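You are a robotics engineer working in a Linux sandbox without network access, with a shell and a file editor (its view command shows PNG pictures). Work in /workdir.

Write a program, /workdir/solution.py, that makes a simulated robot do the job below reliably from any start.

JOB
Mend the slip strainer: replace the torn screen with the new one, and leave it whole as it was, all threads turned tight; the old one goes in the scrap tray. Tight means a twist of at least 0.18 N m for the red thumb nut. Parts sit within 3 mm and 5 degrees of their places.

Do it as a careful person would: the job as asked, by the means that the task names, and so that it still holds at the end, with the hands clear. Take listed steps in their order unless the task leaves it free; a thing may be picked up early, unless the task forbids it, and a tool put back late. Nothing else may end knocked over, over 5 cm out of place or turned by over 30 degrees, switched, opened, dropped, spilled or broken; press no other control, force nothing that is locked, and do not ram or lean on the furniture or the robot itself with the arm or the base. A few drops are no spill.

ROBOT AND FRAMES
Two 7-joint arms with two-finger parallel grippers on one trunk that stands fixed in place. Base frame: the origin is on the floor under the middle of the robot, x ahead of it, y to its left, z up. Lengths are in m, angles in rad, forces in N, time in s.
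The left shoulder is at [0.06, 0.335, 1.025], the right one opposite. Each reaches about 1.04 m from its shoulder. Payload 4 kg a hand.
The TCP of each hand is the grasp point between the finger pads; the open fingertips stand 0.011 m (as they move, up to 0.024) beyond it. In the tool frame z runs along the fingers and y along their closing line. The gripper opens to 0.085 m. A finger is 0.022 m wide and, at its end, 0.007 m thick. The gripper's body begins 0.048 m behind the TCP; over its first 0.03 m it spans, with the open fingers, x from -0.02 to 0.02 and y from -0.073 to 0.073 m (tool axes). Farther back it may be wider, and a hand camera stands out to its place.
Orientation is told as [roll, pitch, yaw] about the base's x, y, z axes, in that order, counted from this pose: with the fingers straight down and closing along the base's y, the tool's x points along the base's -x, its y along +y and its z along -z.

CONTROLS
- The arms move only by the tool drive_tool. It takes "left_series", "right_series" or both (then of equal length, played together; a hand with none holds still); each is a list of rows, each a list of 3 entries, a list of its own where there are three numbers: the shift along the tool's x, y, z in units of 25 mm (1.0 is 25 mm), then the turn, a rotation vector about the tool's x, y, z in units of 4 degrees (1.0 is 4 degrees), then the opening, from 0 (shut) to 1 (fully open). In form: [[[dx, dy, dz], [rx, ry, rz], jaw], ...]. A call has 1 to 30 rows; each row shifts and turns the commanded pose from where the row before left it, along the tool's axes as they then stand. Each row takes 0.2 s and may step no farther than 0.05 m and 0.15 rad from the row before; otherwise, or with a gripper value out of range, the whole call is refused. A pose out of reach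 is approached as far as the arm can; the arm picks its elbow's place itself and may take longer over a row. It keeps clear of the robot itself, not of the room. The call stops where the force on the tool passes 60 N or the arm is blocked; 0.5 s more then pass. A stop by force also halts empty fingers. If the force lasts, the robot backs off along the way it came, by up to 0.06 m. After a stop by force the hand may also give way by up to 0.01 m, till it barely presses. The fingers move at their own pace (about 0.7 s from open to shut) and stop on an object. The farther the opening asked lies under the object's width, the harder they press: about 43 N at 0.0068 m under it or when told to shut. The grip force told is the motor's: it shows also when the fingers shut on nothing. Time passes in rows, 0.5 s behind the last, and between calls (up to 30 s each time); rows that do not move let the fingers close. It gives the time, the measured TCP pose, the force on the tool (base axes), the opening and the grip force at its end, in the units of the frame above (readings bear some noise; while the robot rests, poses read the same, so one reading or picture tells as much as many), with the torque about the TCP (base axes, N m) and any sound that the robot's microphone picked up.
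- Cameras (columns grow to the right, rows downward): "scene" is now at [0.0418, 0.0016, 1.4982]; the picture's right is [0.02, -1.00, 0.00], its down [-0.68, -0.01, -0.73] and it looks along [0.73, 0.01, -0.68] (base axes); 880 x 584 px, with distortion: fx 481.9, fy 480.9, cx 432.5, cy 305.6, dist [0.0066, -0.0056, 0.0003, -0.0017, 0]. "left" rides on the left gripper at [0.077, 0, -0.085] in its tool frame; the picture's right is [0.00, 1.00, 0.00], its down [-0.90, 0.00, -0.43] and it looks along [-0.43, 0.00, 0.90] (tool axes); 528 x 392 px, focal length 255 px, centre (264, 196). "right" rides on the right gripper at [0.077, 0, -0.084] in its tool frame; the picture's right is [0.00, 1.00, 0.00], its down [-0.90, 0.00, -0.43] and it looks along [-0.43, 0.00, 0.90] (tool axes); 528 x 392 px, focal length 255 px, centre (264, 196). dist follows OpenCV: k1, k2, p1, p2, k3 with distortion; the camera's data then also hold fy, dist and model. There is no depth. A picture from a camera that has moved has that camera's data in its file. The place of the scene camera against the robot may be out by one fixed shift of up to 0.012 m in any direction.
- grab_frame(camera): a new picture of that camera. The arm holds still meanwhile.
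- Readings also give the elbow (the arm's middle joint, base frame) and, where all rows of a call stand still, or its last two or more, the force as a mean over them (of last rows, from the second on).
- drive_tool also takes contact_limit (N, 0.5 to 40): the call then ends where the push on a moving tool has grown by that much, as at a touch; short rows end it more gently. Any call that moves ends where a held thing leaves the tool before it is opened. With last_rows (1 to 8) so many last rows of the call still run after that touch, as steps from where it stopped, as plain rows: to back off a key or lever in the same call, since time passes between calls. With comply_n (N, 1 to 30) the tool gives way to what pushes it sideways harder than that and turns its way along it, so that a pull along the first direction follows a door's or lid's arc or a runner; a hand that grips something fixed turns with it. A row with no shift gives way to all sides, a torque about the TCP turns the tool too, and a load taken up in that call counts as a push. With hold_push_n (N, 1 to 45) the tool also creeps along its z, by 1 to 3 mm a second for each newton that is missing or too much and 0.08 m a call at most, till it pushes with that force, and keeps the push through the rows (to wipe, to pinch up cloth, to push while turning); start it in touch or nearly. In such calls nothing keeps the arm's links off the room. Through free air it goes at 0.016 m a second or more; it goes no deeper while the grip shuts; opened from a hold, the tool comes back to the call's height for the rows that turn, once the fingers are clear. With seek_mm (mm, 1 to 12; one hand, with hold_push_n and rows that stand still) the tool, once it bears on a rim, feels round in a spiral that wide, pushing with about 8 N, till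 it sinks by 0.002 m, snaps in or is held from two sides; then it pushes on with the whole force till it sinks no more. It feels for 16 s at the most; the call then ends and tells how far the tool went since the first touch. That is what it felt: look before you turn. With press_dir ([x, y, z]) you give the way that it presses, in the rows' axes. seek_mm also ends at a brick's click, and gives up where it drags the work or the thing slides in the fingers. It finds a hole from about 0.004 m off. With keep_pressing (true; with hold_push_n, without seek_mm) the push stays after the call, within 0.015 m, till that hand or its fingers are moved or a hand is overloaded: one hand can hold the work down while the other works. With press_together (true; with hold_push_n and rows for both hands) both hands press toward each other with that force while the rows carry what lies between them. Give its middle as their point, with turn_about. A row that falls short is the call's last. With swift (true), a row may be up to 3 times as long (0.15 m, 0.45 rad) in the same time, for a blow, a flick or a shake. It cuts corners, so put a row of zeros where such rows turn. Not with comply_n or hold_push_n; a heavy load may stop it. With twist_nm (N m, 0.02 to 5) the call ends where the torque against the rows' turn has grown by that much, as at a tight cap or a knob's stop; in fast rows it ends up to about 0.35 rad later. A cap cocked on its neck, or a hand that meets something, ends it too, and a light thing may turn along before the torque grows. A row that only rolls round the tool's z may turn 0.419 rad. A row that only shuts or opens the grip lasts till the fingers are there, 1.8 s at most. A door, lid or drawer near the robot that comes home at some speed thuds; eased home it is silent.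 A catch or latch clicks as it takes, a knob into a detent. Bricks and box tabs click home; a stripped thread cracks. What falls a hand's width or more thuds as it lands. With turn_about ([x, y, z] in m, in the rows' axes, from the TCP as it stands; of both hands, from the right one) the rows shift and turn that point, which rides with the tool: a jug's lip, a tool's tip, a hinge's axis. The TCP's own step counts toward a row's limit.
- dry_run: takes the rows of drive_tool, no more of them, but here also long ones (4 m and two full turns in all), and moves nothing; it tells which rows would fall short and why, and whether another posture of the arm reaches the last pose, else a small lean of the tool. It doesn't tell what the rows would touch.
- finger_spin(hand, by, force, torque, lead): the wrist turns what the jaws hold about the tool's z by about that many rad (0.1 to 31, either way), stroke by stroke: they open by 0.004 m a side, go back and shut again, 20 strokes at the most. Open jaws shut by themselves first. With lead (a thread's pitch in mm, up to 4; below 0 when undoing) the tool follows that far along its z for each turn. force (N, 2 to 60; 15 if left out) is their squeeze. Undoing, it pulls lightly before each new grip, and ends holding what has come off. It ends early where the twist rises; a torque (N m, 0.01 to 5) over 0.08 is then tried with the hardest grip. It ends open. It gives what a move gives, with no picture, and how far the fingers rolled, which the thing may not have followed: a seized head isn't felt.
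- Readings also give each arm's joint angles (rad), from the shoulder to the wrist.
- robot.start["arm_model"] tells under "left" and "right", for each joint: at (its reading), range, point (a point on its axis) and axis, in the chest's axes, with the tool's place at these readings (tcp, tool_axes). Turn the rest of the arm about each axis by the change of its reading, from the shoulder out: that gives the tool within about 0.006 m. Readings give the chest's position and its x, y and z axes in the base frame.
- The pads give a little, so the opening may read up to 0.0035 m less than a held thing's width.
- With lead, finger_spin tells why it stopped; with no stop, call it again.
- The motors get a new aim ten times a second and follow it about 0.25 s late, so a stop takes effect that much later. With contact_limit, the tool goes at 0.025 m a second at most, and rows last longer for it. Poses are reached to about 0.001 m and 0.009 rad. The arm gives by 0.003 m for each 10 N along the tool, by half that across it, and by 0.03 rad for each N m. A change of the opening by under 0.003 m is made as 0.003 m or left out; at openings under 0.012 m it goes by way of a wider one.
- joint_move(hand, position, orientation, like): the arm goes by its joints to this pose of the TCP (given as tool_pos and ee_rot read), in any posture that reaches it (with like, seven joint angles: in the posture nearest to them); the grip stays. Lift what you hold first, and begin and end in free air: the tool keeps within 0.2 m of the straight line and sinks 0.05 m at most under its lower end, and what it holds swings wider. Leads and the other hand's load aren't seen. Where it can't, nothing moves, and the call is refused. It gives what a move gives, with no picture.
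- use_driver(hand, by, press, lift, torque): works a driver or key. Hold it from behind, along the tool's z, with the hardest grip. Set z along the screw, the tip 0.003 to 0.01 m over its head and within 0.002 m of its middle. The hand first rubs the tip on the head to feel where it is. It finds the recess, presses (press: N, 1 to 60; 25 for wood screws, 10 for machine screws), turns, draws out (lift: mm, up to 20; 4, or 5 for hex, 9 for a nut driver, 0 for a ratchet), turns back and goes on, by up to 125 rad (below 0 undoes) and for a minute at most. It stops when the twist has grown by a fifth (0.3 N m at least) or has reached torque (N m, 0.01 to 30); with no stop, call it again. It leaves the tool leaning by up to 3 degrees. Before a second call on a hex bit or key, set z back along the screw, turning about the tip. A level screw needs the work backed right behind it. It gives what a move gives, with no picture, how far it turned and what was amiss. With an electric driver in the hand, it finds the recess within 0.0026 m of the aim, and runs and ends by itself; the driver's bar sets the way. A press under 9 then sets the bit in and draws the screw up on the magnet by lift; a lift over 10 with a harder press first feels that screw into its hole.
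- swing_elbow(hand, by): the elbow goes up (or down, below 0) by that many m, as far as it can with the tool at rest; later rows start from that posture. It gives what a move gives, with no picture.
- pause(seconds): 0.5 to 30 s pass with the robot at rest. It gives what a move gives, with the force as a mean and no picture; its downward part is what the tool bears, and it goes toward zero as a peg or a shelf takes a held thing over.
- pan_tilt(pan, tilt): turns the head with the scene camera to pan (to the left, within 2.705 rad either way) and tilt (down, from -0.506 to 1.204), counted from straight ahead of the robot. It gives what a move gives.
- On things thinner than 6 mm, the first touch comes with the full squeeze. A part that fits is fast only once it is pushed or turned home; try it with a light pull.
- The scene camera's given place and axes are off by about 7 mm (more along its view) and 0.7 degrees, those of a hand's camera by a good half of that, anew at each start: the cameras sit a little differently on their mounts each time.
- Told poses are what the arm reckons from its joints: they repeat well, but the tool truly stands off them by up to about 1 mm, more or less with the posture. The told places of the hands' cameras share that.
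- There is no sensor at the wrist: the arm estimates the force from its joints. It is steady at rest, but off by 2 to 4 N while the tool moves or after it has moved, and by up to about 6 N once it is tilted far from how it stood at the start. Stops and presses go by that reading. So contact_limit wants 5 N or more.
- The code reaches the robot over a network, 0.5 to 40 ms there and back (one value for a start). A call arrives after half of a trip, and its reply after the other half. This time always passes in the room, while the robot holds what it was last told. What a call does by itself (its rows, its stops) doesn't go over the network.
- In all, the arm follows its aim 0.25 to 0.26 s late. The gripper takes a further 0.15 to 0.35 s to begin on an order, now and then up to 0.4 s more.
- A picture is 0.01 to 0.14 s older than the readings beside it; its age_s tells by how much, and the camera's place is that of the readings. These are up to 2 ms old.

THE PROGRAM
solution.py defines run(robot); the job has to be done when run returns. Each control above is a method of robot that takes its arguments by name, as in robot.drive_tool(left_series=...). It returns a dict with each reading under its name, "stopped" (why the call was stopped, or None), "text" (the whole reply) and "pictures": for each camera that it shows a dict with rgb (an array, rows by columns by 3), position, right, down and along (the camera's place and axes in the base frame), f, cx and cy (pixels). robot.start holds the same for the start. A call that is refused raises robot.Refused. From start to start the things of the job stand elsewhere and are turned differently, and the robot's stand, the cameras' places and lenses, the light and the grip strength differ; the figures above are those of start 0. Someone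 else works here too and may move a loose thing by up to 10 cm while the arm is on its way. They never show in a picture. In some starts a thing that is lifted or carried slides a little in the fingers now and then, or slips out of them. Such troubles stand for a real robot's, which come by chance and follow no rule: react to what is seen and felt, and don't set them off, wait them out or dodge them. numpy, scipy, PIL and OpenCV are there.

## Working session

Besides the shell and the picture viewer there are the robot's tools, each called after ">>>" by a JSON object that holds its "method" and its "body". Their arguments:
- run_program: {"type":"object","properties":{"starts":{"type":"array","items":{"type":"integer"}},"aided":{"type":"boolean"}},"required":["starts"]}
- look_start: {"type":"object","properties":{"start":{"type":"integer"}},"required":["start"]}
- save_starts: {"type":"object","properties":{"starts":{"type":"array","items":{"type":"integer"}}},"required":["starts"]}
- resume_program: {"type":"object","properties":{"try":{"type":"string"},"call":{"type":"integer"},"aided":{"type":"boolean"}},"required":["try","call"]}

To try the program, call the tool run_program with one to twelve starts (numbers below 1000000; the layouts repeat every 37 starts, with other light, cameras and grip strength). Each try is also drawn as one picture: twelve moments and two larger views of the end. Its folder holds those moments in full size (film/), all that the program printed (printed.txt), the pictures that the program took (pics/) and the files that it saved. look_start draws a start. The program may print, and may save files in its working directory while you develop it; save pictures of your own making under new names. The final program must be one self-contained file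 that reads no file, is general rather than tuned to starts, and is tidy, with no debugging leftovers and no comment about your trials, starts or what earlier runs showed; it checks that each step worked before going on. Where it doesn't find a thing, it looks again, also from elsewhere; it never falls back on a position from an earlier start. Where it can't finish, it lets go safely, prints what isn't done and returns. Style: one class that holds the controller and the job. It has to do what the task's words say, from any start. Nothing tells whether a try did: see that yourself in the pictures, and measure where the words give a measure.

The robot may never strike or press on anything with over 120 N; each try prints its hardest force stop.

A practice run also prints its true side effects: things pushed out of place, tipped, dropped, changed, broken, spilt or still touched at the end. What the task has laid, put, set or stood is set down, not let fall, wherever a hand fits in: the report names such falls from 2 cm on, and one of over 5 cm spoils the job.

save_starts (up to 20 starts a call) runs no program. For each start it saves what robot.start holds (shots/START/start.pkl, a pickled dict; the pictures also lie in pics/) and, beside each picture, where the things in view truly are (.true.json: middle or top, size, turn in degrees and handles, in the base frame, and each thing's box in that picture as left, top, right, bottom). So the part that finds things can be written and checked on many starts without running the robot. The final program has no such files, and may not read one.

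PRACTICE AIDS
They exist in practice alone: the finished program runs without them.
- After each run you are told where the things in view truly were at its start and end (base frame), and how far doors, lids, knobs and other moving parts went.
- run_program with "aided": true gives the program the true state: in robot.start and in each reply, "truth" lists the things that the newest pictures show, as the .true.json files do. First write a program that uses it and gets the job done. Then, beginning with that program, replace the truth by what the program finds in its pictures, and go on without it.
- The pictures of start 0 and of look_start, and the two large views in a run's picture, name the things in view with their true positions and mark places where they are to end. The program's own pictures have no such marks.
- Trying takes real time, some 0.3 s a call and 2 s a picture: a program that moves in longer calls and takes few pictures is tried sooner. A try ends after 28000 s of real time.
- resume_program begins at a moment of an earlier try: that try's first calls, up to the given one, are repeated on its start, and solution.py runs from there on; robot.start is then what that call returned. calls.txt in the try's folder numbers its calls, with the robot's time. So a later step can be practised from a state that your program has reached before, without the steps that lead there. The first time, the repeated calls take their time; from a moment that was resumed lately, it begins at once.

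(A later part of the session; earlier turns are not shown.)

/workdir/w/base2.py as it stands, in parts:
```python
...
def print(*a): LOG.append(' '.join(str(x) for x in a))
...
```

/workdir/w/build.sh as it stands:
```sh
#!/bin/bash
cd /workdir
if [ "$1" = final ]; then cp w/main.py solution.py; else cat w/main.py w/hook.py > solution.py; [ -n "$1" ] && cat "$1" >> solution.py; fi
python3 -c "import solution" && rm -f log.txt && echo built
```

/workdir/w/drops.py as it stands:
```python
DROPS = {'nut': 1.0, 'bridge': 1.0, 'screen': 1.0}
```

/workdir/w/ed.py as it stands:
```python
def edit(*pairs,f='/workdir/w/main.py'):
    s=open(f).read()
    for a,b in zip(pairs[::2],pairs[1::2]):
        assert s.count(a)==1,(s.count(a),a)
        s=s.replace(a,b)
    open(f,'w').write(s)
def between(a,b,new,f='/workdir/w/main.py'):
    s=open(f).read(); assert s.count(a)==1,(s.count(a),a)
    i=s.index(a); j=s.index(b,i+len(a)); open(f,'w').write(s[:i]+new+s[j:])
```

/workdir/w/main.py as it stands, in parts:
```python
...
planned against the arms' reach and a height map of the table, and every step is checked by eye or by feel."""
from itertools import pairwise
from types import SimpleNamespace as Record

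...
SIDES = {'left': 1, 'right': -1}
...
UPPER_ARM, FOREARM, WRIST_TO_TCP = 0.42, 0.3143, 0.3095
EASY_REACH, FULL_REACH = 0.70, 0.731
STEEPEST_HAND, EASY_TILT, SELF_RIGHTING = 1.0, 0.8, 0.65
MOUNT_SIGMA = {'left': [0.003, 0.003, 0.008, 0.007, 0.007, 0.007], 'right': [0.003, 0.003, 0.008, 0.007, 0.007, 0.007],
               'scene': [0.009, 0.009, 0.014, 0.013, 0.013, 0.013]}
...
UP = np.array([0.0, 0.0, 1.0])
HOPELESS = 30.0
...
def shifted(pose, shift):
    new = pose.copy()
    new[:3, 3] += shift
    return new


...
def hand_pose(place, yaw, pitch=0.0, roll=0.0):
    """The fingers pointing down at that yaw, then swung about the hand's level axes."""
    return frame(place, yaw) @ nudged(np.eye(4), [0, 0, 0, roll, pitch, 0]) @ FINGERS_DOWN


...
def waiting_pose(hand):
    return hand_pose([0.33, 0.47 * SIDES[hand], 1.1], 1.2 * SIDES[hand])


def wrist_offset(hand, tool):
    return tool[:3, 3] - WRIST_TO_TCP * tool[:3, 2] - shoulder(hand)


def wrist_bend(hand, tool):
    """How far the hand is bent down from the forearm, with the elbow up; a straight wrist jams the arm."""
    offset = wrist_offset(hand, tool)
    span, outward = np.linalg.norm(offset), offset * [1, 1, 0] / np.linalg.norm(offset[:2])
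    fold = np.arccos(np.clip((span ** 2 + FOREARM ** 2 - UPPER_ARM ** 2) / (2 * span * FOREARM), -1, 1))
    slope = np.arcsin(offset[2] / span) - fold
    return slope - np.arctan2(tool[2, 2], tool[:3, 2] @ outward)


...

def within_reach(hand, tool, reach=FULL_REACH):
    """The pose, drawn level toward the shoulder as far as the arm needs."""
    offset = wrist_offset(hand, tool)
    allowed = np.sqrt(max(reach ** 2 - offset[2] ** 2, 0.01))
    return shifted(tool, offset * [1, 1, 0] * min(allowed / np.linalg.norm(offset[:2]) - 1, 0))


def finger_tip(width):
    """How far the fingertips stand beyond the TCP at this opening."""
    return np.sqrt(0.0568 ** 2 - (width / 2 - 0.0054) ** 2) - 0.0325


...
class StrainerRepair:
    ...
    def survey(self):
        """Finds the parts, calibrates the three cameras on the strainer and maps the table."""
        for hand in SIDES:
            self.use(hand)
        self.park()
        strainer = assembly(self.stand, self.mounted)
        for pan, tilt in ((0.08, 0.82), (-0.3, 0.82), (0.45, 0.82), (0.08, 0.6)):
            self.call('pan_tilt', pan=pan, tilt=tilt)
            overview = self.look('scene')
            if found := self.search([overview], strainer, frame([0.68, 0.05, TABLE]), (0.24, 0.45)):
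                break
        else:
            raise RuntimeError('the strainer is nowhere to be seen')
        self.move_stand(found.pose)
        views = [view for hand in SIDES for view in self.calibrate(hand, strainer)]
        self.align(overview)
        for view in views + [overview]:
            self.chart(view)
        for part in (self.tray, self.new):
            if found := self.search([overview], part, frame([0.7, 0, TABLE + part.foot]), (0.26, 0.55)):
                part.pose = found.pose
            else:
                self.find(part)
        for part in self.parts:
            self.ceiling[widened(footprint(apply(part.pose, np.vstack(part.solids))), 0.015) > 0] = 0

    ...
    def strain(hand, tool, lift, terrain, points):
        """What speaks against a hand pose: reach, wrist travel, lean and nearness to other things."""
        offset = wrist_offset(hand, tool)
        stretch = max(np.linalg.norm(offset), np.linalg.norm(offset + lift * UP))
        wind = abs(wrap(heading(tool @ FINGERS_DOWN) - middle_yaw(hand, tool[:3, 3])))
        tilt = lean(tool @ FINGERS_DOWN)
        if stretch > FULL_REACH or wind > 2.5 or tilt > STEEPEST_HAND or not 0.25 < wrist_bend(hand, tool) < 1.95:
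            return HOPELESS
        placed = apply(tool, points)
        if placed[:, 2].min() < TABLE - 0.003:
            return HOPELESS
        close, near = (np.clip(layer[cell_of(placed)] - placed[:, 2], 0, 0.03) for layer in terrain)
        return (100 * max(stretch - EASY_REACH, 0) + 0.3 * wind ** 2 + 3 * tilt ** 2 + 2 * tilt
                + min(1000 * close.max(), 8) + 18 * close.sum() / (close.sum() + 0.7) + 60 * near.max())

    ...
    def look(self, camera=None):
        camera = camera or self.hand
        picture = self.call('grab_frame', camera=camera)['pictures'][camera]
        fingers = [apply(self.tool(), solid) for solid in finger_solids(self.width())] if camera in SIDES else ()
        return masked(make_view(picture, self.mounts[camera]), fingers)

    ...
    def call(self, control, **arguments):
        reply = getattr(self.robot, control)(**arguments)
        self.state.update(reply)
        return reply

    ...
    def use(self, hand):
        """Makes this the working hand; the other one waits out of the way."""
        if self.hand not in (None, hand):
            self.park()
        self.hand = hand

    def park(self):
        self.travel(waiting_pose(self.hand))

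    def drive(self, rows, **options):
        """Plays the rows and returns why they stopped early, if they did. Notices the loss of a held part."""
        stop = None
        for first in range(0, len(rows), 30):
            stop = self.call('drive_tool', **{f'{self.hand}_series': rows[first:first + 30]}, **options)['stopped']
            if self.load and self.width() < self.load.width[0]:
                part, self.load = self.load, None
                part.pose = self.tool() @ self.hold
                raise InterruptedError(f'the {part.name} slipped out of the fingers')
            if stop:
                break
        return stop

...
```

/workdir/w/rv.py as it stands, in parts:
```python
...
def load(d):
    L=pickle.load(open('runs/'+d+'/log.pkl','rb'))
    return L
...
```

```bash
cd /workdir/w; cat ed.py; cp main.py main_v3.py; python3 - <<'E'
from ed import *
edit('''EASY_REACH, FULL_REACH = 0.70, 0.731
''','''EASY_REACH, FULL_REACH = 0.70, 0.731
LEAST_BEND, MOST_BEND = 0.25, 2.0
''',
'''    return hand_pose([0.33, 0.47 * SIDES[hand], 1.1], 1.2 * SIDES[hand])
''','''    return hand_pose([0.36, 0.6 * SIDES[hand], 1.04], 1.5 * SIDES[hand])
''',
'''    """How far the hand is bent down from the forearm, with the elbow up; a straight wrist jams the arm."""
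''','''    """How far the hand is bent down from the forearm, with the elbow up."""
''')
between('def within_reach(','def finger_tip(','''def too_far(hand, tool, reach=FULL_REACH):
    return np.linalg.norm(wrist_offset(hand, tool)) > reach or wrist_bend(hand, tool) > MOST_BEND


def too_near(hand, tool):
    """Whether the elbow comes to stand over the shoulder, where the first joint may wind round to its end."""
    return np.linalg.norm(wrist_offset(hand, tool) - UPPER_ARM * UP) < FOREARM + 0.05


def within_reach(hand, tool, reach=FULL_REACH):
    """The pose, shifted level toward the shoulder or away from it as far as the arm needs."""
    outward = wrist_offset(hand, tool) * [1, 1, 0]
    outward *= 0.002 / np.linalg.norm(outward)
    while too_far(hand, tool, reach) and wrist_offset(hand, tool) @ outward > 0.0004:
        tool = shifted(tool, -outward)
    while too_near(hand, tool):
        tool = shifted(tool, outward)
    return tool


''')
edit('''        if stretch > FULL_REACH or wind > 2.5 or tilt > STEEPEST_HAND or not 0.25 < wrist_bend(hand, tool) < 1.95:
            return HOPELESS
''','''        if (wind > 2.5 or tilt > STEEPEST_HAND or too_far(hand, tool) or too_far(hand, lifted) or too_near(hand, lifted)
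                or wrist_bend(hand, tool) < LEAST_BEND):
            return HOPELESS
''','''        offset = wrist_offset(hand, tool)
        stretch = max(np.linalg.norm(offset), np.linalg.norm(offset + lift * UP))
''','''        lifted = shifted(tool, lift * UP)
        stretch = max(np.linalg.norm(wrist_offset(hand, pose)) for pose in (tool, lifted))
''','''        for hand in SIDES:
            self.use(hand)
        self.park()
''','''        for hand in SIDES:
            self.use(hand)
            self.unwind_shoulder()
        self.park()
''','''    def drive(self, rows, **options):
''','''    def unwind_shoulder(self):
        """Changes from a posture with the shoulder turned round backward, in which it would soon reach its end."""
        joints = self.state[f'{self.hand}_joint angles']
        if joints[1] < 0:
            self.call('joint_move', hand=self.hand, position=list(self.state[f'{self.hand}_tool_pos']),
                      orientation=list(self.state[f'{self.hand}_ee_rot']), like=[0, 0.3, 0, 1.5, 0, 1.5, joints[6]])

    def drive(self, rows, **options):
''')
E
cat > exp5.py <<'E'

def experiment(job):
    def show(t): print(t, job.hand, np.round(job.state[job.hand+'_joint angles'],2), np.round(job.tool()[:3,3],3))
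    for hand in SIDES:
        job.use(hand); show('start'); job.unwind_shoulder(); show('unwound')
    job.park()
    for hand in SIDES:
        job.hand = hand; show('parked')
    for pan in (1.1, 0.08, -1.1):
        job.call('pan_tilt', pan=pan, tilt=0.7); job.look('scene')
E
cd ..; w/build.sh w/exp5.py
```

```text
def edit(*pairs,f='/workdir/w/main.py'):
    s=open(f).read()
    for a,b in zip(pairs[::2],pairs[1::2]):
        assert s.count(a)==1,(s.count(a),a)
        s=s.replace(a,b)
    open(f,'w').write(s)
def between(a,b,new,f='/workdir/w/main.py'):
    s=open(f).read(); assert s.count(a)==1,(s.count(a),a)
    i=s.index(a); j=s.index(b,i+len(a)); open(f,'w').write(s[:i]+new+s[j:])
built
```

>>> {"method": "run_program", "body": {"starts": [20,33,16,27,18,2], "aided": true}}

```text
start 20: the program ran to its end; ended at 25 s after 11 calls; force stops 0; side effects: none; picture: runs/019_start20/film.png
truly, at the start (base frame, m): strainer stand middle [0.67, 0.199, 0.811], turned -90.0 degrees; new screen middle [0.831, 0.092, 0.76], turned -92.0 degrees; brush bridge middle [0.67, 0.199, 0.853], turned -90.0 degrees; red thumb nut middle [0.67, 0.284, 0.876], turned -90.0 degrees; red thumb nut middle [0.671, 0.114, 0.876], turned -90.0 degrees; torn screen middle [0.67, 0.199, 0.827], turned -90.0 degrees; mend scrap top [0.642, -0.106, 0.744], turned -89.0 degrees; scrap tray middle [0.642, -0.106, 0.754], turned -89.0 degrees; square rod middle [0.655, 0.374, 0.781], turned -90.0 degrees; square rod middle [0.655, 0.41, 0.781], turned -90.0 degrees; square rod middle [0.655, 0.446, 0.781], turned -90.0 degrees; rod block middle [0.655, 0.41, 0.752], turned -90.0 degrees
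truly, at the end (base frame, m): strainer stand middle [0.67, 0.199, 0.811], turned -90.0 degrees; new screen middle [0.831, 0.092, 0.76], turned -92.0 degrees; brush bridge middle [0.67, 0.199, 0.853], turned -90.0 degrees; red thumb nut middle [0.67, 0.284, 0.876], turned -90.0 degrees; torn screen middle [0.67, 0.199, 0.827], turned -90.0 degrees; mend scrap top [0.642, -0.106, 0.744], turned -89.0 degrees; square rod middle [0.655, 0.446, 0.781], turned -90.0 degrees; square rod middle [0.655, 0.41, 0.781], turned -90.0 degrees
start left [ 2.14 -0.7   1.28  1.52  0.69  1.79  2.38] [0.43  0.333 1.115]
unwound left [-0.49  0.17 -0.58  1.48  0.09  1.51  3.05] [0.43  0.334 1.115]
start right [ 0.25  0.37 -0.41  1.39  0.15  1.41  2.48] [ 0.448 -0.103  1.059]
unwound right [ 0.25  0.37 -0.41  1.39  0.15  1.41  2.48] [ 0.448 -0.103  1.059]
parked left [-0.89  0.26 -0.21  1.59  0.06  1.31  2.32] [0.361 0.6   1.04 ]
parked right [-0.58  0.24  0.19  1.61 -0.04  1.3   2.42] [ 0.36 -0.6   1.04]
calls 11 time 25 cpu 1

start 33: the program ran to its end; ended at 24 s after 11 calls; force stops 0; side effects: none; picture: runs/019_start33/film.png
truly, at the start (base frame, m): strainer stand middle [0.682, -0.062, 0.811], turned -92.0 degrees; new screen middle [0.622, 0.167, 0.76], turned -87.0 degrees; brush bridge middle [0.682, -0.062, 0.853], turned -92.0 degrees; red thumb nut middle [0.685, 0.023, 0.876], turned -92.0 degrees; red thumb nut middle [0.679, -0.147, 0.876], turned -92.0 degrees; torn screen middle [0.682, -0.062, 0.827], turned -92.0 degrees; mend scrap top [0.65, -0.278, 0.744], turned -90.0 degrees; square rod middle [0.605, 0.274, 0.781], turned -90.0 degrees; square rod middle [0.605, 0.31, 0.781], turned -90.0 degrees; square rod middle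 [0.605, 0.346, 0.781], turned -90.0 degrees; rod block middle [0.605, 0.31, 0.752], turned -90.0 degrees; upturned bud vase middle [0.745, 0.31, 0.799], turned -90.0 degrees; scrap tray middle [0.65, -0.278, 0.754], turned -90.0 degrees
truly, at the end (base frame, m): strainer stand middle [0.682, -0.062, 0.811], turned -92.0 degrees; new screen middle [0.622, 0.167, 0.76], turned -87.0 degrees; brush bridge middle [0.682, -0.062, 0.853], turned -92.0 degrees; red thumb nut middle [0.685, 0.023, 0.876], turned -92.0 degrees; red thumb nut middle [0.679, -0.147, 0.876], turned -92.0 degrees; torn screen middle [0.682, -0.062, 0.827], turned -92.0 degrees; mend scrap top [0.65, -0.278, 0.744], turned -90.0 degrees; square rod middle [0.605, 0.346, 0.781], turned -90.0 degrees
start left [-0.17  0.34 -0.84  1.51  0.26  1.4   2.46] [0.431 0.16  1.062]
unwound left [-0.17  0.34 -0.84  1.51  0.26  1.4   2.46] [0.431 0.16  1.062]
start right [ 2.26 -0.59  1.3   1.61  0.57  1.69  2.2 ] [ 0.392 -0.242  1.109]
unwound right [-0.08  0.09 -0.36  1.57  0.03  1.49  2.86] [ 0.392 -0.242  1.109]
parked left [-0.93  0.25 -0.26  1.6   0.07  1.3   2.31] [0.36 0.6  1.04]
parked right [-0.62  0.24  0.15  1.61 -0.04  1.3   2.42] [ 0.36 -0.6   1.04]
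calls 11 time 24 cpu 1

start 16: the program ran to its end; ended at 18 s after 10 calls; force stops 0; side effects: none; picture: runs/019_start16/film.png
truly, at the start (base frame, m): strainer stand middle [0.596, 0.223, 0.811], turned -85.0 degrees; new screen middle [0.767, 0.253, 0.76], turned 81.0 degrees; brush bridge middle [0.596, 0.223, 0.853], turned -85.0 degrees; red thumb nut middle [0.588, 0.308, 0.876], turned -85.0 degrees; red thumb nut middle [0.603, 0.138, 0.876], turned -85.0 degrees; torn screen middle [0.596, 0.223, 0.827], turned -85.0 degrees; mend scrap top [0.654, -0.051, 0.744], turned -145.0 degrees; square rod middle [0.605, 0.424, 0.781], turned -90.0 degrees; square rod middle [0.605, 0.46, 0.781], turned -90.0 degrees; square rod middle [0.605, 0.496, 0.781], turned -90.0 degrees; rod block middle [0.605, 0.46, 0.752], turned -90.0 degrees; scrap tray middle [0.654, -0.051, 0.754], turned -145.0 degrees; upturned bud vase middle [0.745, 0.46, 0.799], turned -90.0 degrees
truly, at the end (base frame, m): strainer stand middle [0.596, 0.223, 0.811], turned -85.0 degrees; new screen middle [0.767, 0.253, 0.76], turned 81.0 degrees; brush bridge middle [0.596, 0.223, 0.853], turned -85.0 degrees; red thumb nut middle [0.588, 0.308, 0.876], turned -85.0 degrees; red thumb nut middle [0.603, 0.138, 0.876], turned -85.0 degrees; torn screen middle [0.596, 0.223, 0.827], turned -85.0 degrees; mend scrap top [0.654, -0.051, 0.744], turned -145.0 degrees; square rod middle [0.605, 0.496, 0.781], turned -90.0 degrees; square rod middle [0.605, 0.46, 0.781], turned -90.0 degrees; square rod middle [0.605, 0.424, 0.781], turned -90.0 degrees; rod block middle [0.605, 0.46, 0.752], turned -90.0 degrees
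start left [-1.    0.64 -1.67  1.63  0.64  1.58  2.46] [0.423 0.342 1.065]
unwound left [-1.    0.64 -1.67  1.63  0.64  1.58  2.46] [0.423 0.342 1.065]
start right [ 0.69  0.3  -0.09  1.44  0.03  1.4   2.36] [ 0.375 -0.031  1.064]
unwound right [ 0.69  0.3  -0.09  1.44  0.03  1.4   2.36] [ 0.375 -0.031  1.064]
parked left [-1.56  0.56 -1.34  1.57  0.55  1.45  1.82] [0.36 0.6  1.04]
parked right [-0.26  0.26  0.62  1.61 -0.16  1.31  2.54] [ 0.36 -0.6   1.04]
calls 10 time 18 cpu 1

start 27: the program ran to its end; ended at 19 s after 10 calls; force stops 0; side effects: none; picture: runs/019_start27/film.png
truly, at the start (base frame, m): strainer stand middle [0.591, 0.145, 0.811], turned -95.0 degrees; new screen middle [0.763, 0.217, 0.76], turned -86.0 degrees; brush bridge middle [0.591, 0.145, 0.853], turned -95.0 degrees; red thumb nut middle [0.598, 0.229, 0.876], turned -95.0 degrees; red thumb nut middle [0.584, 0.06, 0.876], turned -95.0 degrees; torn screen middle [0.591, 0.145, 0.827], turned -95.0 degrees; mend scrap top [0.669, -0.109, 0.744], turned 3.0 degrees; scrap tray middle [0.669, -0.109, 0.754], turned 3.0 degrees; square rod middle [0.605, 0.324, 0.781], turned -90.0 degrees; square rod middle [0.605, 0.36, 0.781], turned -90.0 degrees
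truly, at the end (base frame, m): strainer stand middle [0.591, 0.145, 0.811], turned -95.0 degrees; new screen middle [0.763, 0.217, 0.76], turned -86.0 degrees; brush bridge middle [0.591, 0.145, 0.853], turned -95.0 degrees; red thumb nut middle [0.598, 0.229, 0.876], turned -95.0 degrees; red thumb nut middle [0.584, 0.06, 0.876], turned -95.0 degrees; torn screen middle [0.591, 0.145, 0.827], turned -95.0 degrees; mend scrap top [0.669, -0.109, 0.744], turned 3.0 degrees; square rod middle [0.605, 0.396, 0.781], turned -90.0 degrees; square rod middle [0.605, 0.36, 0.781], turned -90.0 degrees; rod block middle [0.605, 0.36, 0.752], turned -90.0 degrees; square rod middle [0.605, 0.324, 0.781], turned -90.0 degrees
start left [ 0.02  0.08 -0.26  1.46  0.02  1.61  2.87] [0.39  0.244 1.148]
unwound left [ 0.02  0.08 -0.26  1.46  0.02  1.61  2.87] [0.39  0.244 1.148]
start right [ 0.32  0.38 -0.36  1.27  0.13  1.51  2.48] [ 0.452 -0.086  1.088]
unwound right [ 0.32  0.38 -0.36  1.27  0.13  1.51  2.48] [ 0.452 -0.086  1.088]
parked left [-0.55  0.24  0.24  1.6  -0.06  1.31  2.44] [0.36  0.599 1.04 ]
parked right [-0.55  0.24  0.24  1.61 -0.05  1.3   2.43] [ 0.36 -0.6   1.04]
calls 10 time 19 cpu 1

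start 18: the program ran to its end; ended at 23 s after 11 calls; force stops 0; side effects: none; picture: runs/019_start18/film.png
truly, at the start (base frame, m): strainer stand middle [0.644, 0.16, 0.811], turned -97.0 degrees; new screen middle [0.813, 0.135, 0.76], turned 173.0 degrees; brush bridge middle [0.644, 0.16, 0.853], turned -97.0 degrees; red thumb nut middle [0.654, 0.244, 0.876], turned -97.0 degrees; red thumb nut middle [0.634, 0.076, 0.876], turned -97.0 degrees; torn screen middle [0.644, 0.16, 0.827], turned -97.0 degrees; mend scrap top [0.7, -0.128, 0.744], turned -90.0 degrees; square rod middle [0.655, 0.424, 0.781], turned -90.0 degrees; square rod middle [0.655, 0.46, 0.781], turned -90.0 degrees; square rod middle [0.655, 0.496, 0.781], turned -90.0 degrees; rod block middle [0.655, 0.46, 0.752], turned -90.0 degrees; scrap tray middle [0.7, -0.128, 0.754], turned -90.0 degrees; upturned bud vase middle [0.795, 0.46, 0.799], turned -90.0 degrees; bisque collar middle [0.795, 0.46, 0.755], turned -90.0 degrees
truly, at the end (base frame, m): strainer stand middle [0.644, 0.16, 0.811], turned -97.0 degrees; new screen middle [0.813, 0.135, 0.76], turned 173.0 degrees; brush bridge middle [0.644, 0.16, 0.853], turned -97.0 degrees; red thumb nut middle [0.654, 0.244, 0.876], turned -97.0 degrees; red thumb nut middle [0.634, 0.076, 0.876], turned -97.0 degrees; torn screen middle [0.644, 0.16, 0.827], turned -97.0 degrees; mend scrap top [0.7, -0.128, 0.744], turned -90.0 degrees; square rod middle [0.655, 0.496, 0.781], turned -90.0 degrees; square rod middle [0.655, 0.46, 0.781], turned -90.0 degrees; square rod middle [0.655, 0.424, 0.781], turned -90.0 degrees; rod block middle [0.655, 0.46, 0.752], turned -90.0 degrees
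start left [ 0.59  0.44  1.12  1.41 -0.39  1.54 -2.63] [0.495 0.384 1.081]
unwound left [ 0.59  0.44  1.12  1.41 -0.39  1.54 -2.63] [0.495 0.384 1.081]
start right [ 0.14  0.37 -0.56  1.4   0.2   1.42  2.45] [ 0.446 -0.113  1.063]
unwound right [ 0.14  0.37 -0.56  1.4   0.2   1.42  2.45] [ 0.446 -0.113  1.063]
parked left [-0.44  0.24  0.39  1.61 -0.1   1.3   2.48] [0.36  0.6   1.039]
parked right [-0.7   0.24  0.05  1.6  -0.01  1.3   2.39] [ 0.36 -0.6   1.04]
calls 11 time 23 cpu 1

start 2: the program ran to its end; ended at 18 s after 10 calls; force stops 0; side effects: none; picture: runs/019_start2/film.png
truly, at the start (base frame, m): strainer stand middle [0.649, 0.096, 0.811], turned -99.0 degrees; new screen middle [0.808, 0.193, 0.76], turned -176.0 degrees; brush bridge middle [0.649, 0.096, 0.853], turned -99.0 degrees; red thumb nut middle [0.662, 0.18, 0.876], turned -99.0 degrees; red thumb nut middle [0.636, 0.012, 0.876], turned -99.0 degrees; torn screen middle [0.649, 0.096, 0.827], turned -99.0 degrees; mend scrap top [0.7, -0.178, 0.744], turned -90.0 degrees; scrap tray middle [0.7, -0.178, 0.754], turned -90.0 degrees; square rod middle [0.655, 0.374, 0.781], turned -90.0 degrees
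truly, at the end (base frame, m): strainer stand middle [0.649, 0.096, 0.811], turned -99.0 degrees; new screen middle [0.808, 0.193, 0.76], turned -176.0 degrees; brush bridge middle [0.649, 0.096, 0.853], turned -99.0 degrees; red thumb nut middle [0.662, 0.18, 0.876], turned -99.0 degrees; torn screen middle [0.649, 0.096, 0.827], turned -99.0 degrees; mend scrap top [0.7, -0.178, 0.744], turned -90.0 degrees; square rod middle [0.655, 0.41, 0.781], turned -90.0 degrees
start left [-0.73  0.56 -1.72  1.5   0.56  1.71  2.21] [0.396 0.234 1.121]
unwound left [-0.73  0.56 -1.72  1.5   0.56  1.71  2.21] [0.396 0.234 1.121]
start right [ 0.21  0.35 -0.44  1.37  0.14  1.46  2.5 ] [ 0.445 -0.115  1.079]
unwound right [ 0.21  0.35 -0.44  1.37  0.14  1.46  2.5 ] [ 0.445 -0.115  1.079]
parked left [-1.58  0.63 -1.46  1.58  0.64  1.5   1.73] [0.36 0.6  1.04]
parked right [-0.61  0.24  0.16  1.61 -0.03  1.3   2.41] [ 0.36 -0.6   1.04]
calls 10 time 18 cpu 1
```

```bash
cd /workdir; python3 - <<'E'
import pickle,cv2,numpy as np
rows=[]
for s in (20,33,16,18):
    L=pickle.load(open(f'runs/019_start{s}/log.pkl','rb'))
    rows.append(np.hstack([cv2.resize(cv2.imdecode(e['pic']['rgb'],1)[...,::-1],(528,350)) for e in L]))
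cv2.imwrite('w/a.png',np.vstack(rows))
E
```

```text
(no output)
```

View /workdir/w/a.png

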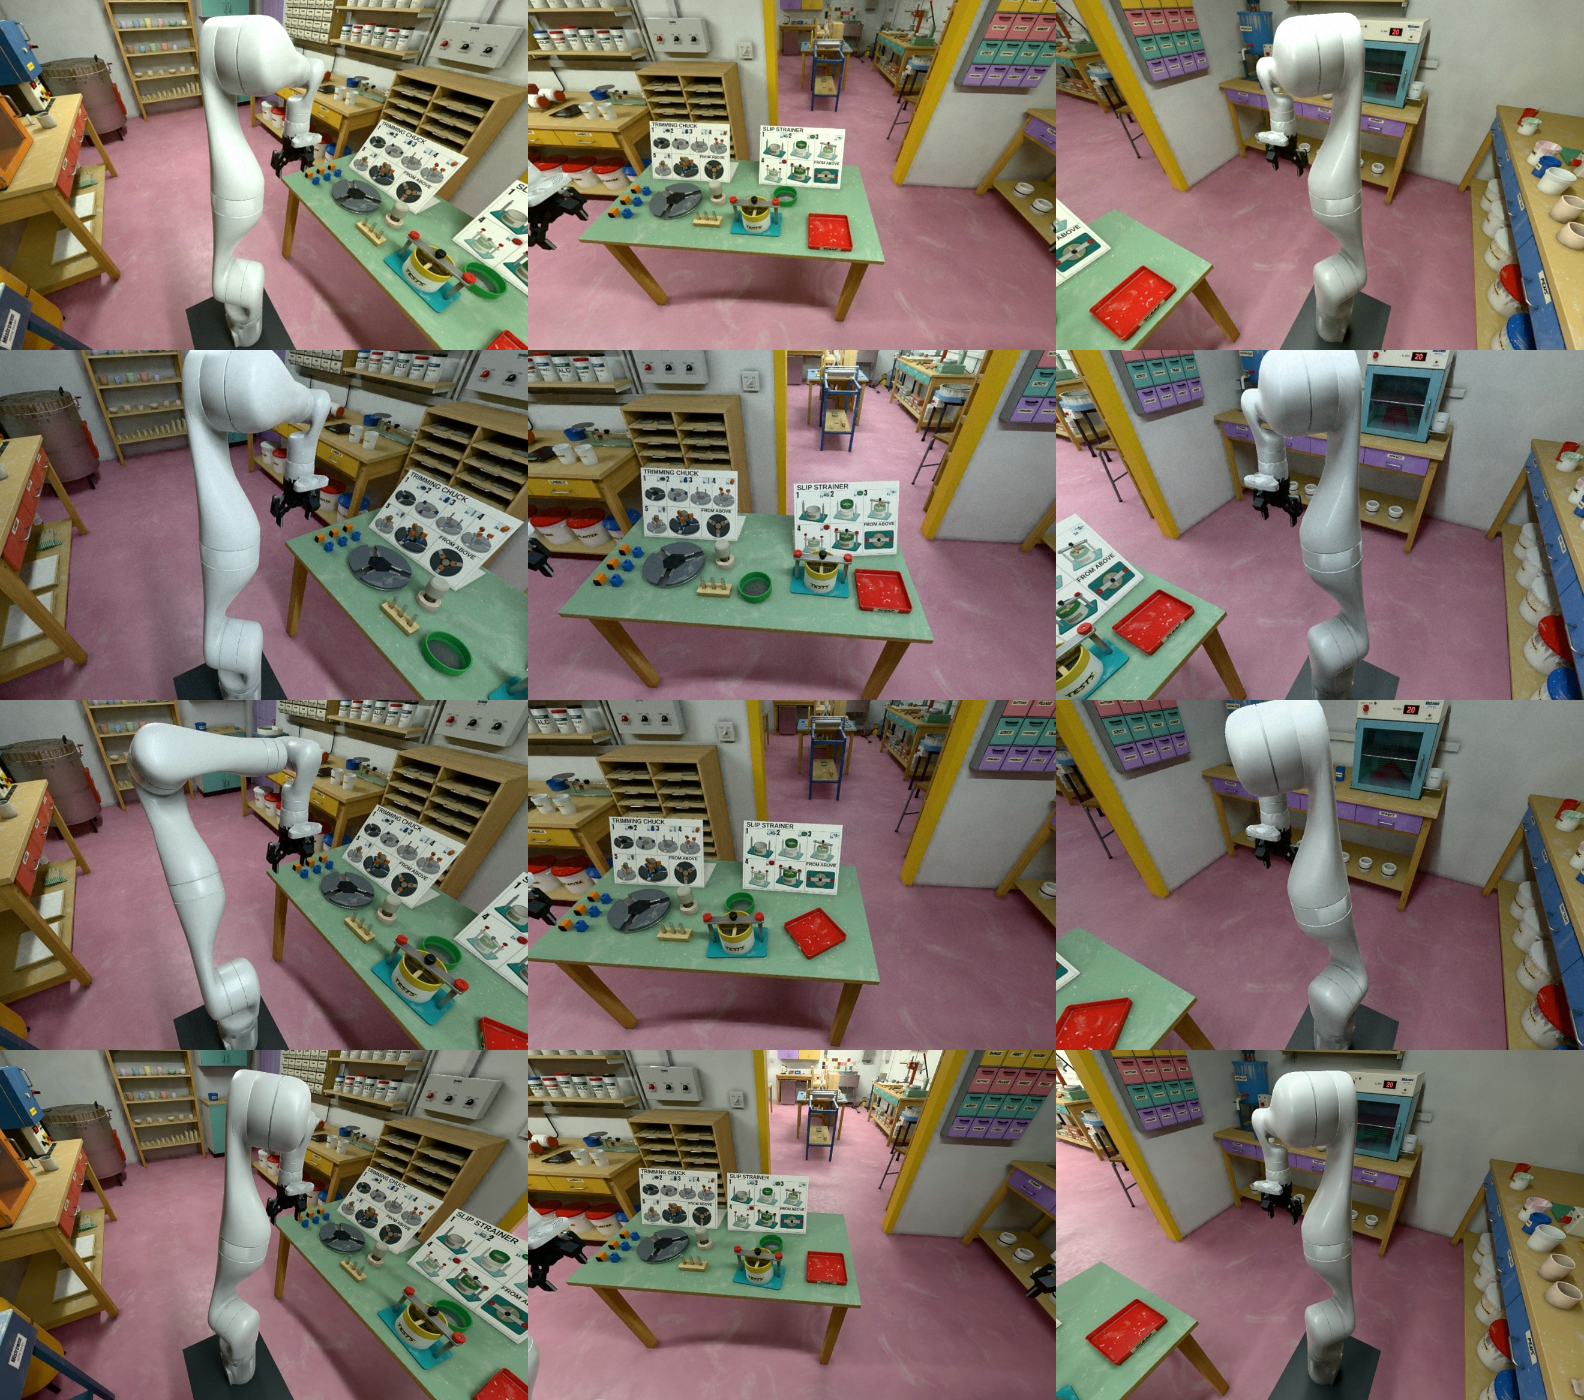

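```bash
cd /workdir; cat w/t13.py; ls runs | tr '\n' ' '
```

```text
import glob,time
from rv import *
def mapim(j):
    h=j.terrain(None)[0]-TABLE; im=cv2.applyColorMap(np.clip(h/0.28*255,0,255).astype(np.uint8),cv2.COLORMAP_JET); im[(h<=0)&j.bare_table()]=(90,140,90); im[(h<=0)&~j.bare_table()]=60
    return cv2.resize(im[::-1,::-1][10:150,50:250],None,fx=2,fy=2,interpolation=cv2.INTER_NEAREST)
ims=[]
for d in sorted(glob.glob('runs/'+sys.argv[1])):
    L=load(d[5:]); e=next(e for e in L if all(p is not None for p in e['poses'].values())); j=job(e); j.load=None
    j.ceiling=pickle.load(open(d+'/map.pkl','rb'))['ceiling']; out=[d[-9:]]; t=time.time()
    for part,dest in [(j.nuts[0],'table'),(j.nuts[1],'table'),(j.bridge,'table'),(j.torn,'tray'),(j.new,'seat'),(j.bridge,'seat'),(j.nuts[1],'seat'),(j.nuts[0],'seat')]:
        if part in j.nuts and dest=='table':
            j.hand=h=j.nearer_hand(part.pose[:3,3]); g=np.linalg.inv(part.pose)@j.spinning_pose(part)
        else:
            p=j.plan(part,dest)
            if p is None: out.append('NONE '+part.name); continue
            h,g=p.hand,p.grasp
        j.hand=h; j.hold=np.linalg.inv(g); goal=j.choose_goal(part,dest); T=j.terrain(part); P=gripper_points(part.opening)
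        out.append('%s%.1f+%.1f/%.2f/%.0fcm'%(h[0],j.strain(h,part.pose@g,part.lift,T,P),j.strain(h,goal@g,part.lift,T,P),lean(g@FINGERS_DOWN),100*np.linalg.norm((goal-part.pose)[:2,3]))); part.pose=goal
        if part in j.mounted: j.mounted.remove(part)
        if dest=='seat': j.mounted.append(part)
        if part is j.torn: ims.append(mapim(j))
    print(*out,'%.0fs'%(time.time()-t))
mont(ims,'w/a.png',4,1)
003_start0 004_start0 005_start0 006_start1 006_start14 006_start16 006_start20 006_start21 006_start26 006_start3 006_start30 006_start31 006_start32 006_start34 006_start7 007_start0 007_start111 007_start148 007_start185 007_start222 007_start259 007_start37 007_start74 008_start0 008_start1 008_start148 008_start26 008_start3 008_start74 009_start1001 009_start1003 009_start1004 009_start1005 009_start1006 009_start1007 009_start1008 009_start1009 009_start1010 009_start1011 009_start1012 009_start1013 010_start30 011_start1005 011_start1010 011_start1012 012_start1007 012_start1009 013_start1007 013_start1009 013_start1010 013_start1012 014_start1004 014_start1007 014_start1009 015_start1004 015_start1007 015_start1009 015_start1010 016_start1014 016_start1015 016_start1016 016_start1017 016_start1018 016_start1019 016_start1020 016_start1021 016_start1022 016_start1023 016_start1024 016_start1025 017_start1019 018_start1010 019_start16 019_start18 019_start2 019_start20 019_start27 019_start33 
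```

```bash
cd /workdir; nproc; (python3 w/t13.py '009_*' > w/o1.txt 2>&1 &  python3 w/t13.py '006_*' > w/o2.txt 2>&1 & python3 w/t13.py '016_*' > w/o3.txt 2>&1; wait); cat w/o1.txt w/o2.txt w/o3.txt | cut -c1-230
```

```text
2
start1001 l0.6+0.7/0.00/8cm l0.6+0.0/0.00/17cm l0.4+0.1/0.00/19cm r0.9+1.1/0.30/28cm l0.9+0.9/0.30/18cm l0.1+0.4/0.00/19cm l0.1+0.3/0.00/17cm l0.4+0.6/0.00/8cm 3s
start1003 l0.6+1.2/0.00/14cm r0.6+0.1/0.00/14cm l0.1+0.9/0.00/24cm r0.0+0.6/0.00/26cm l0.0+0.0/0.00/24cm l0.9+0.1/0.00/24cm r0.3+0.5/0.00/14cm l1.1+1.3/0.30/14cm 3s
start1004 l0.6+0.2/0.00/30cm r0.6+0.1/0.00/27cm l0.2+1.8/0.00/17cm r0.0+0.5/0.00/26cm l0.9+0.9/0.30/25cm l1.8+0.2/0.00/17cm r0.0+0.4/0.00/27cm l1.8+0.3/0.00/30cm 4s
start1005 l0.6+1.9/0.00/9cm r0.6+0.1/0.00/10cm r0.4+0.1/0.00/18cm r0.0+0.6/0.00/32cm l0.9+0.9/0.30/16cm r0.1+0.4/0.00/18cm r0.1+0.4/0.00/10cm l2.3+0.6/0.00/9cm 3s
start1006 l0.6+0.8/0.00/11cm r0.6+0.8/0.00/11cm l0.2+0.3/0.00/26cm r0.0+0.5/0.00/22cm l0.0+0.0/0.00/21cm l0.3+0.2/0.00/26cm l0.9+1.1/0.30/11cm l0.8+0.4/0.00/11cm 3s
start1007 r0.6+1.8/0.00/10cm l0.6+0.9/0.00/14cm l1.9+0.0/0.00/21cm r0.1+0.6/0.00/25cm l0.8+0.2/0.00/25cm l0.0+1.9/0.00/21cm l0.4+0.6/0.00/14cm r2.1+1.5/0.00/10cm 3s
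start1008 l0.6+0.2/0.00/10cm l0.6+0.0/0.00/11cm l1.0+0.9/0.25/18cm r1.2+1.3/0.00/31cm l0.5+0.2/0.00/20cm l0.9+1.0/0.25/18cm l0.0+0.2/0.00/11cm l0.3+0.4/0.00/10cm 4s
start1009 l0.6+0.1/0.00/11cm r0.6+0.4/0.00/10cm r0.9+0.7/0.25/19cm r0.0+0.6/0.00/31cm l0.0+0.0/0.00/22cm r0.7+0.9/0.25/19cm l0.0+0.2/0.00/10cm l0.7+0.3/0.00/11cm 3s
start1010 l0.6+0.4/0.00/12cm l0.6+0.2/0.00/10cm l0.4+0.0/0.00/19cm r0.5+1.3/0.00/27cm l0.9+0.9/0.30/19cm l0.0+0.4/0.00/19cm l0.8+0.3/0.00/10cm l0.3+0.3/0.00/12cm 4s
start1011 l0.6+1.9/0.00/8cm r0.6+0.2/0.00/11cm l0.8+0.7/0.25/21cm r0.0+0.6/0.00/25cm l1.5+1.5/0.45/18cm l0.7+0.8/0.25/21cm r0.6+0.7/0.00/11cm r2.0+1.4/0.30/8cm 4s
start1012 l0.6+0.5/0.00/13cm l0.6+0.1/0.00/12cm l1.8+1.5/0.45/24cm r0.5+1.0/0.00/29cm l0.9+0.9/0.30/17cm l1.5+1.8/0.45/24cm l0.0+0.3/0.00/12cm l0.7+0.5/0.00/13cm 4s
start1013 r0.6+0.1/0.00/13cm l2.7+0.0/0.00/20cm r0.9+0.7/0.25/18cm r0.0+0.5/0.00/23cm l0.0+1.4/0.00/22cm r0.7+0.9/0.25/18cm r0.9+1.1/0.30/20cm r0.1+0.3/0.00/13cm 4s
Traceback (most recent call last):
  File "/workdir/w/t13.py", line 8, in <module>
    L=load(d[5:]); e=next(e for e in L if all(p is not None for p in e['poses'].values())); j=job(e); j.load=None
                     ~~~~^^^^^^^^^^^^^^^^^^^^^^^^^^^^^^^^^^^^^^^^^^^^^^^^^^^^^^^^^^^^^^^^^
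  File "/workdir/w/t13.py", line 8, in <genexpr>
    L=load(d[5:]); e=next(e for e in L if all(p is not None for p in e['poses'].values())); j=job(e); j.load=None
                                                                     ~^^^^^^^^^
KeyError: 'poses'
start1014 l0.6+0.1/0.00/14cm l0.6+1.8/0.00/7cm l0.3+0.1/0.00/18cm r0.2+0.6/0.00/29cm l0.2+0.1/0.00/19cm l0.1+0.3/0.00/18cm l1.8+0.2/0.00/7cm l1.3+0.9/0.00/14cm 3s
start1015 l0.6+0.1/0.00/12cm l0.6+0.0/0.00/10cm l1.0+0.8/0.25/18cm l0.0+0.6/0.00/28cm l0.2+0.5/0.00/17cm l0.8+1.0/0.25/18cm l0.0+0.2/0.00/10cm l0.9+1.1/0.30/12cm 3s
start1016 l0.6+1.9/0.00/8cm r1.8+0.5/0.00/10cm l0.9+0.8/0.25/18cm r0.6+0.7/0.00/26cm l1.5+1.5/0.45/16cm l0.8+0.9/0.25/18cm l1.1+1.1/0.30/10cm l1.9+0.3/0.00/8cm 4s
start1017 l0.6+0.1/0.00/8cm l0.6+0.1/0.00/10cm l0.4+0.0/0.00/19cm l0.9+1.4/0.30/29cm l0.9+0.9/0.30/17cm l0.0+0.4/0.00/19cm l0.2+0.2/0.00/10cm l1.4+0.2/0.00/8cm 3s
start1018 l0.6+0.2/0.00/9cm l0.6+0.1/0.00/13cm l1.0+3.4/0.25/18cm r0.9+1.0/0.30/27cm r2.0+1.5/0.45/18cm l3.4+1.0/0.25/18cm l1.3+0.2/0.00/13cm l0.6+0.7/0.00/9cm 5s
start1019 l0.6+0.0/0.00/14cm l0.6+0.3/0.00/8cm l1.8+1.6/0.45/21cm l0.0+0.9/0.00/30cm l1.5+1.5/0.45/19cm l1.6+1.8/0.45/21cm l0.3+0.6/0.00/8cm l0.0+0.2/0.00/14cm 4s
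start1020 r0.6+0.1/0.00/14cm l2.8+0.0/0.00/18cm r1.8+0.8/0.25/21cm r0.1+1.3/0.00/22cm l0.0+1.1/0.00/25cm r0.8+1.8/0.25/21cm r1.3+1.1/0.30/18cm r0.8+0.2/0.00/14cm 4s
start1021 l0.6+1.8/0.00/9cm l0.6+1.0/0.00/14cm l0.2+0.3/0.00/18cm r0.1+0.5/0.00/26cm l0.9+0.9/0.30/26cm l0.3+0.2/0.00/18cm l1.0+0.2/0.00/14cm l1.3+1.4/0.00/9cm 3s
start1022 l0.6+0.1/0.00/10cm r0.6+0.6/0.00/12cm l0.2+0.3/0.00/24cm r0.0+0.5/0.00/24cm l0.9+0.9/0.30/22cm l0.3+0.2/0.00/24cm r0.4+0.2/0.00/12cm r0.1+0.3/0.00/10cm 4s
start1023 l0.6+1.4/0.00/9cm r0.6+0.2/0.00/12cm l0.2+0.4/0.00/24cm r0.1+0.6/0.00/27cm l0.9+0.9/0.30/19cm l0.4+0.2/0.00/24cm r0.2+0.4/0.00/12cm l1.8+0.2/0.00/9cm 4s
start1024 r1.4+0.1/0.00/10cm l0.6+0.0/0.00/16cm l0.3+0.1/0.00/18cm r1.5+1.1/0.00/25cm l1.5+1.5/0.45/18cm l0.1+0.3/0.00/18cm l0.1+0.4/0.00/16cm r0.2+1.3/0.00/10cm 4s
start1025 l0.6+0.0/0.00/21cm l0.6+0.6/0.00/11cm l0.3+1.2/0.00/19cm l0.0+1.9/0.00/25cm l0.0+0.0/0.00/24cm l1.2+0.3/0.00/19cm l0.6+0.2/0.00/11cm l0.0+0.3/0.00/21cm 3s
```

```bash
cd /workdir/w; python3 - <<'E'
from ed import *
edit('''from itertools import pairwise
''','''from contextlib import suppress
from itertools import pairwise
''','''        joints = self.state[f'{self.hand}_joint angles']
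        if joints[1] < 0:
            self.call('joint_move', hand=self.hand, position=list(self.state[f'{self.hand}_tool_pos']),
                      orientation=list(self.state[f'{self.hand}_ee_rot']), like=[0, 0.3, 0, 1.5, 0, 1.5, joints[6]])
''','''        joints, place, angles = (list(self.state[f'{self.hand}_{key}']) for key in ('joint angles', 'tool_pos', 'ee_rot'))
        if joints[1] < 0:
            with suppress(self.robot.Refused):
                self.call('joint_move', hand=self.hand, position=place, orientation=angles,
                          like=[0, 0.3, 0, 1.5, 0, 1.5, joints[6]])
''')
E
echo "DROPS = {'nut': 0.35, 'bridge': 0.5, 'screen': 0.7}" > drops.py; cd ..; w/build.sh w/drops.py
```

```text
built
```

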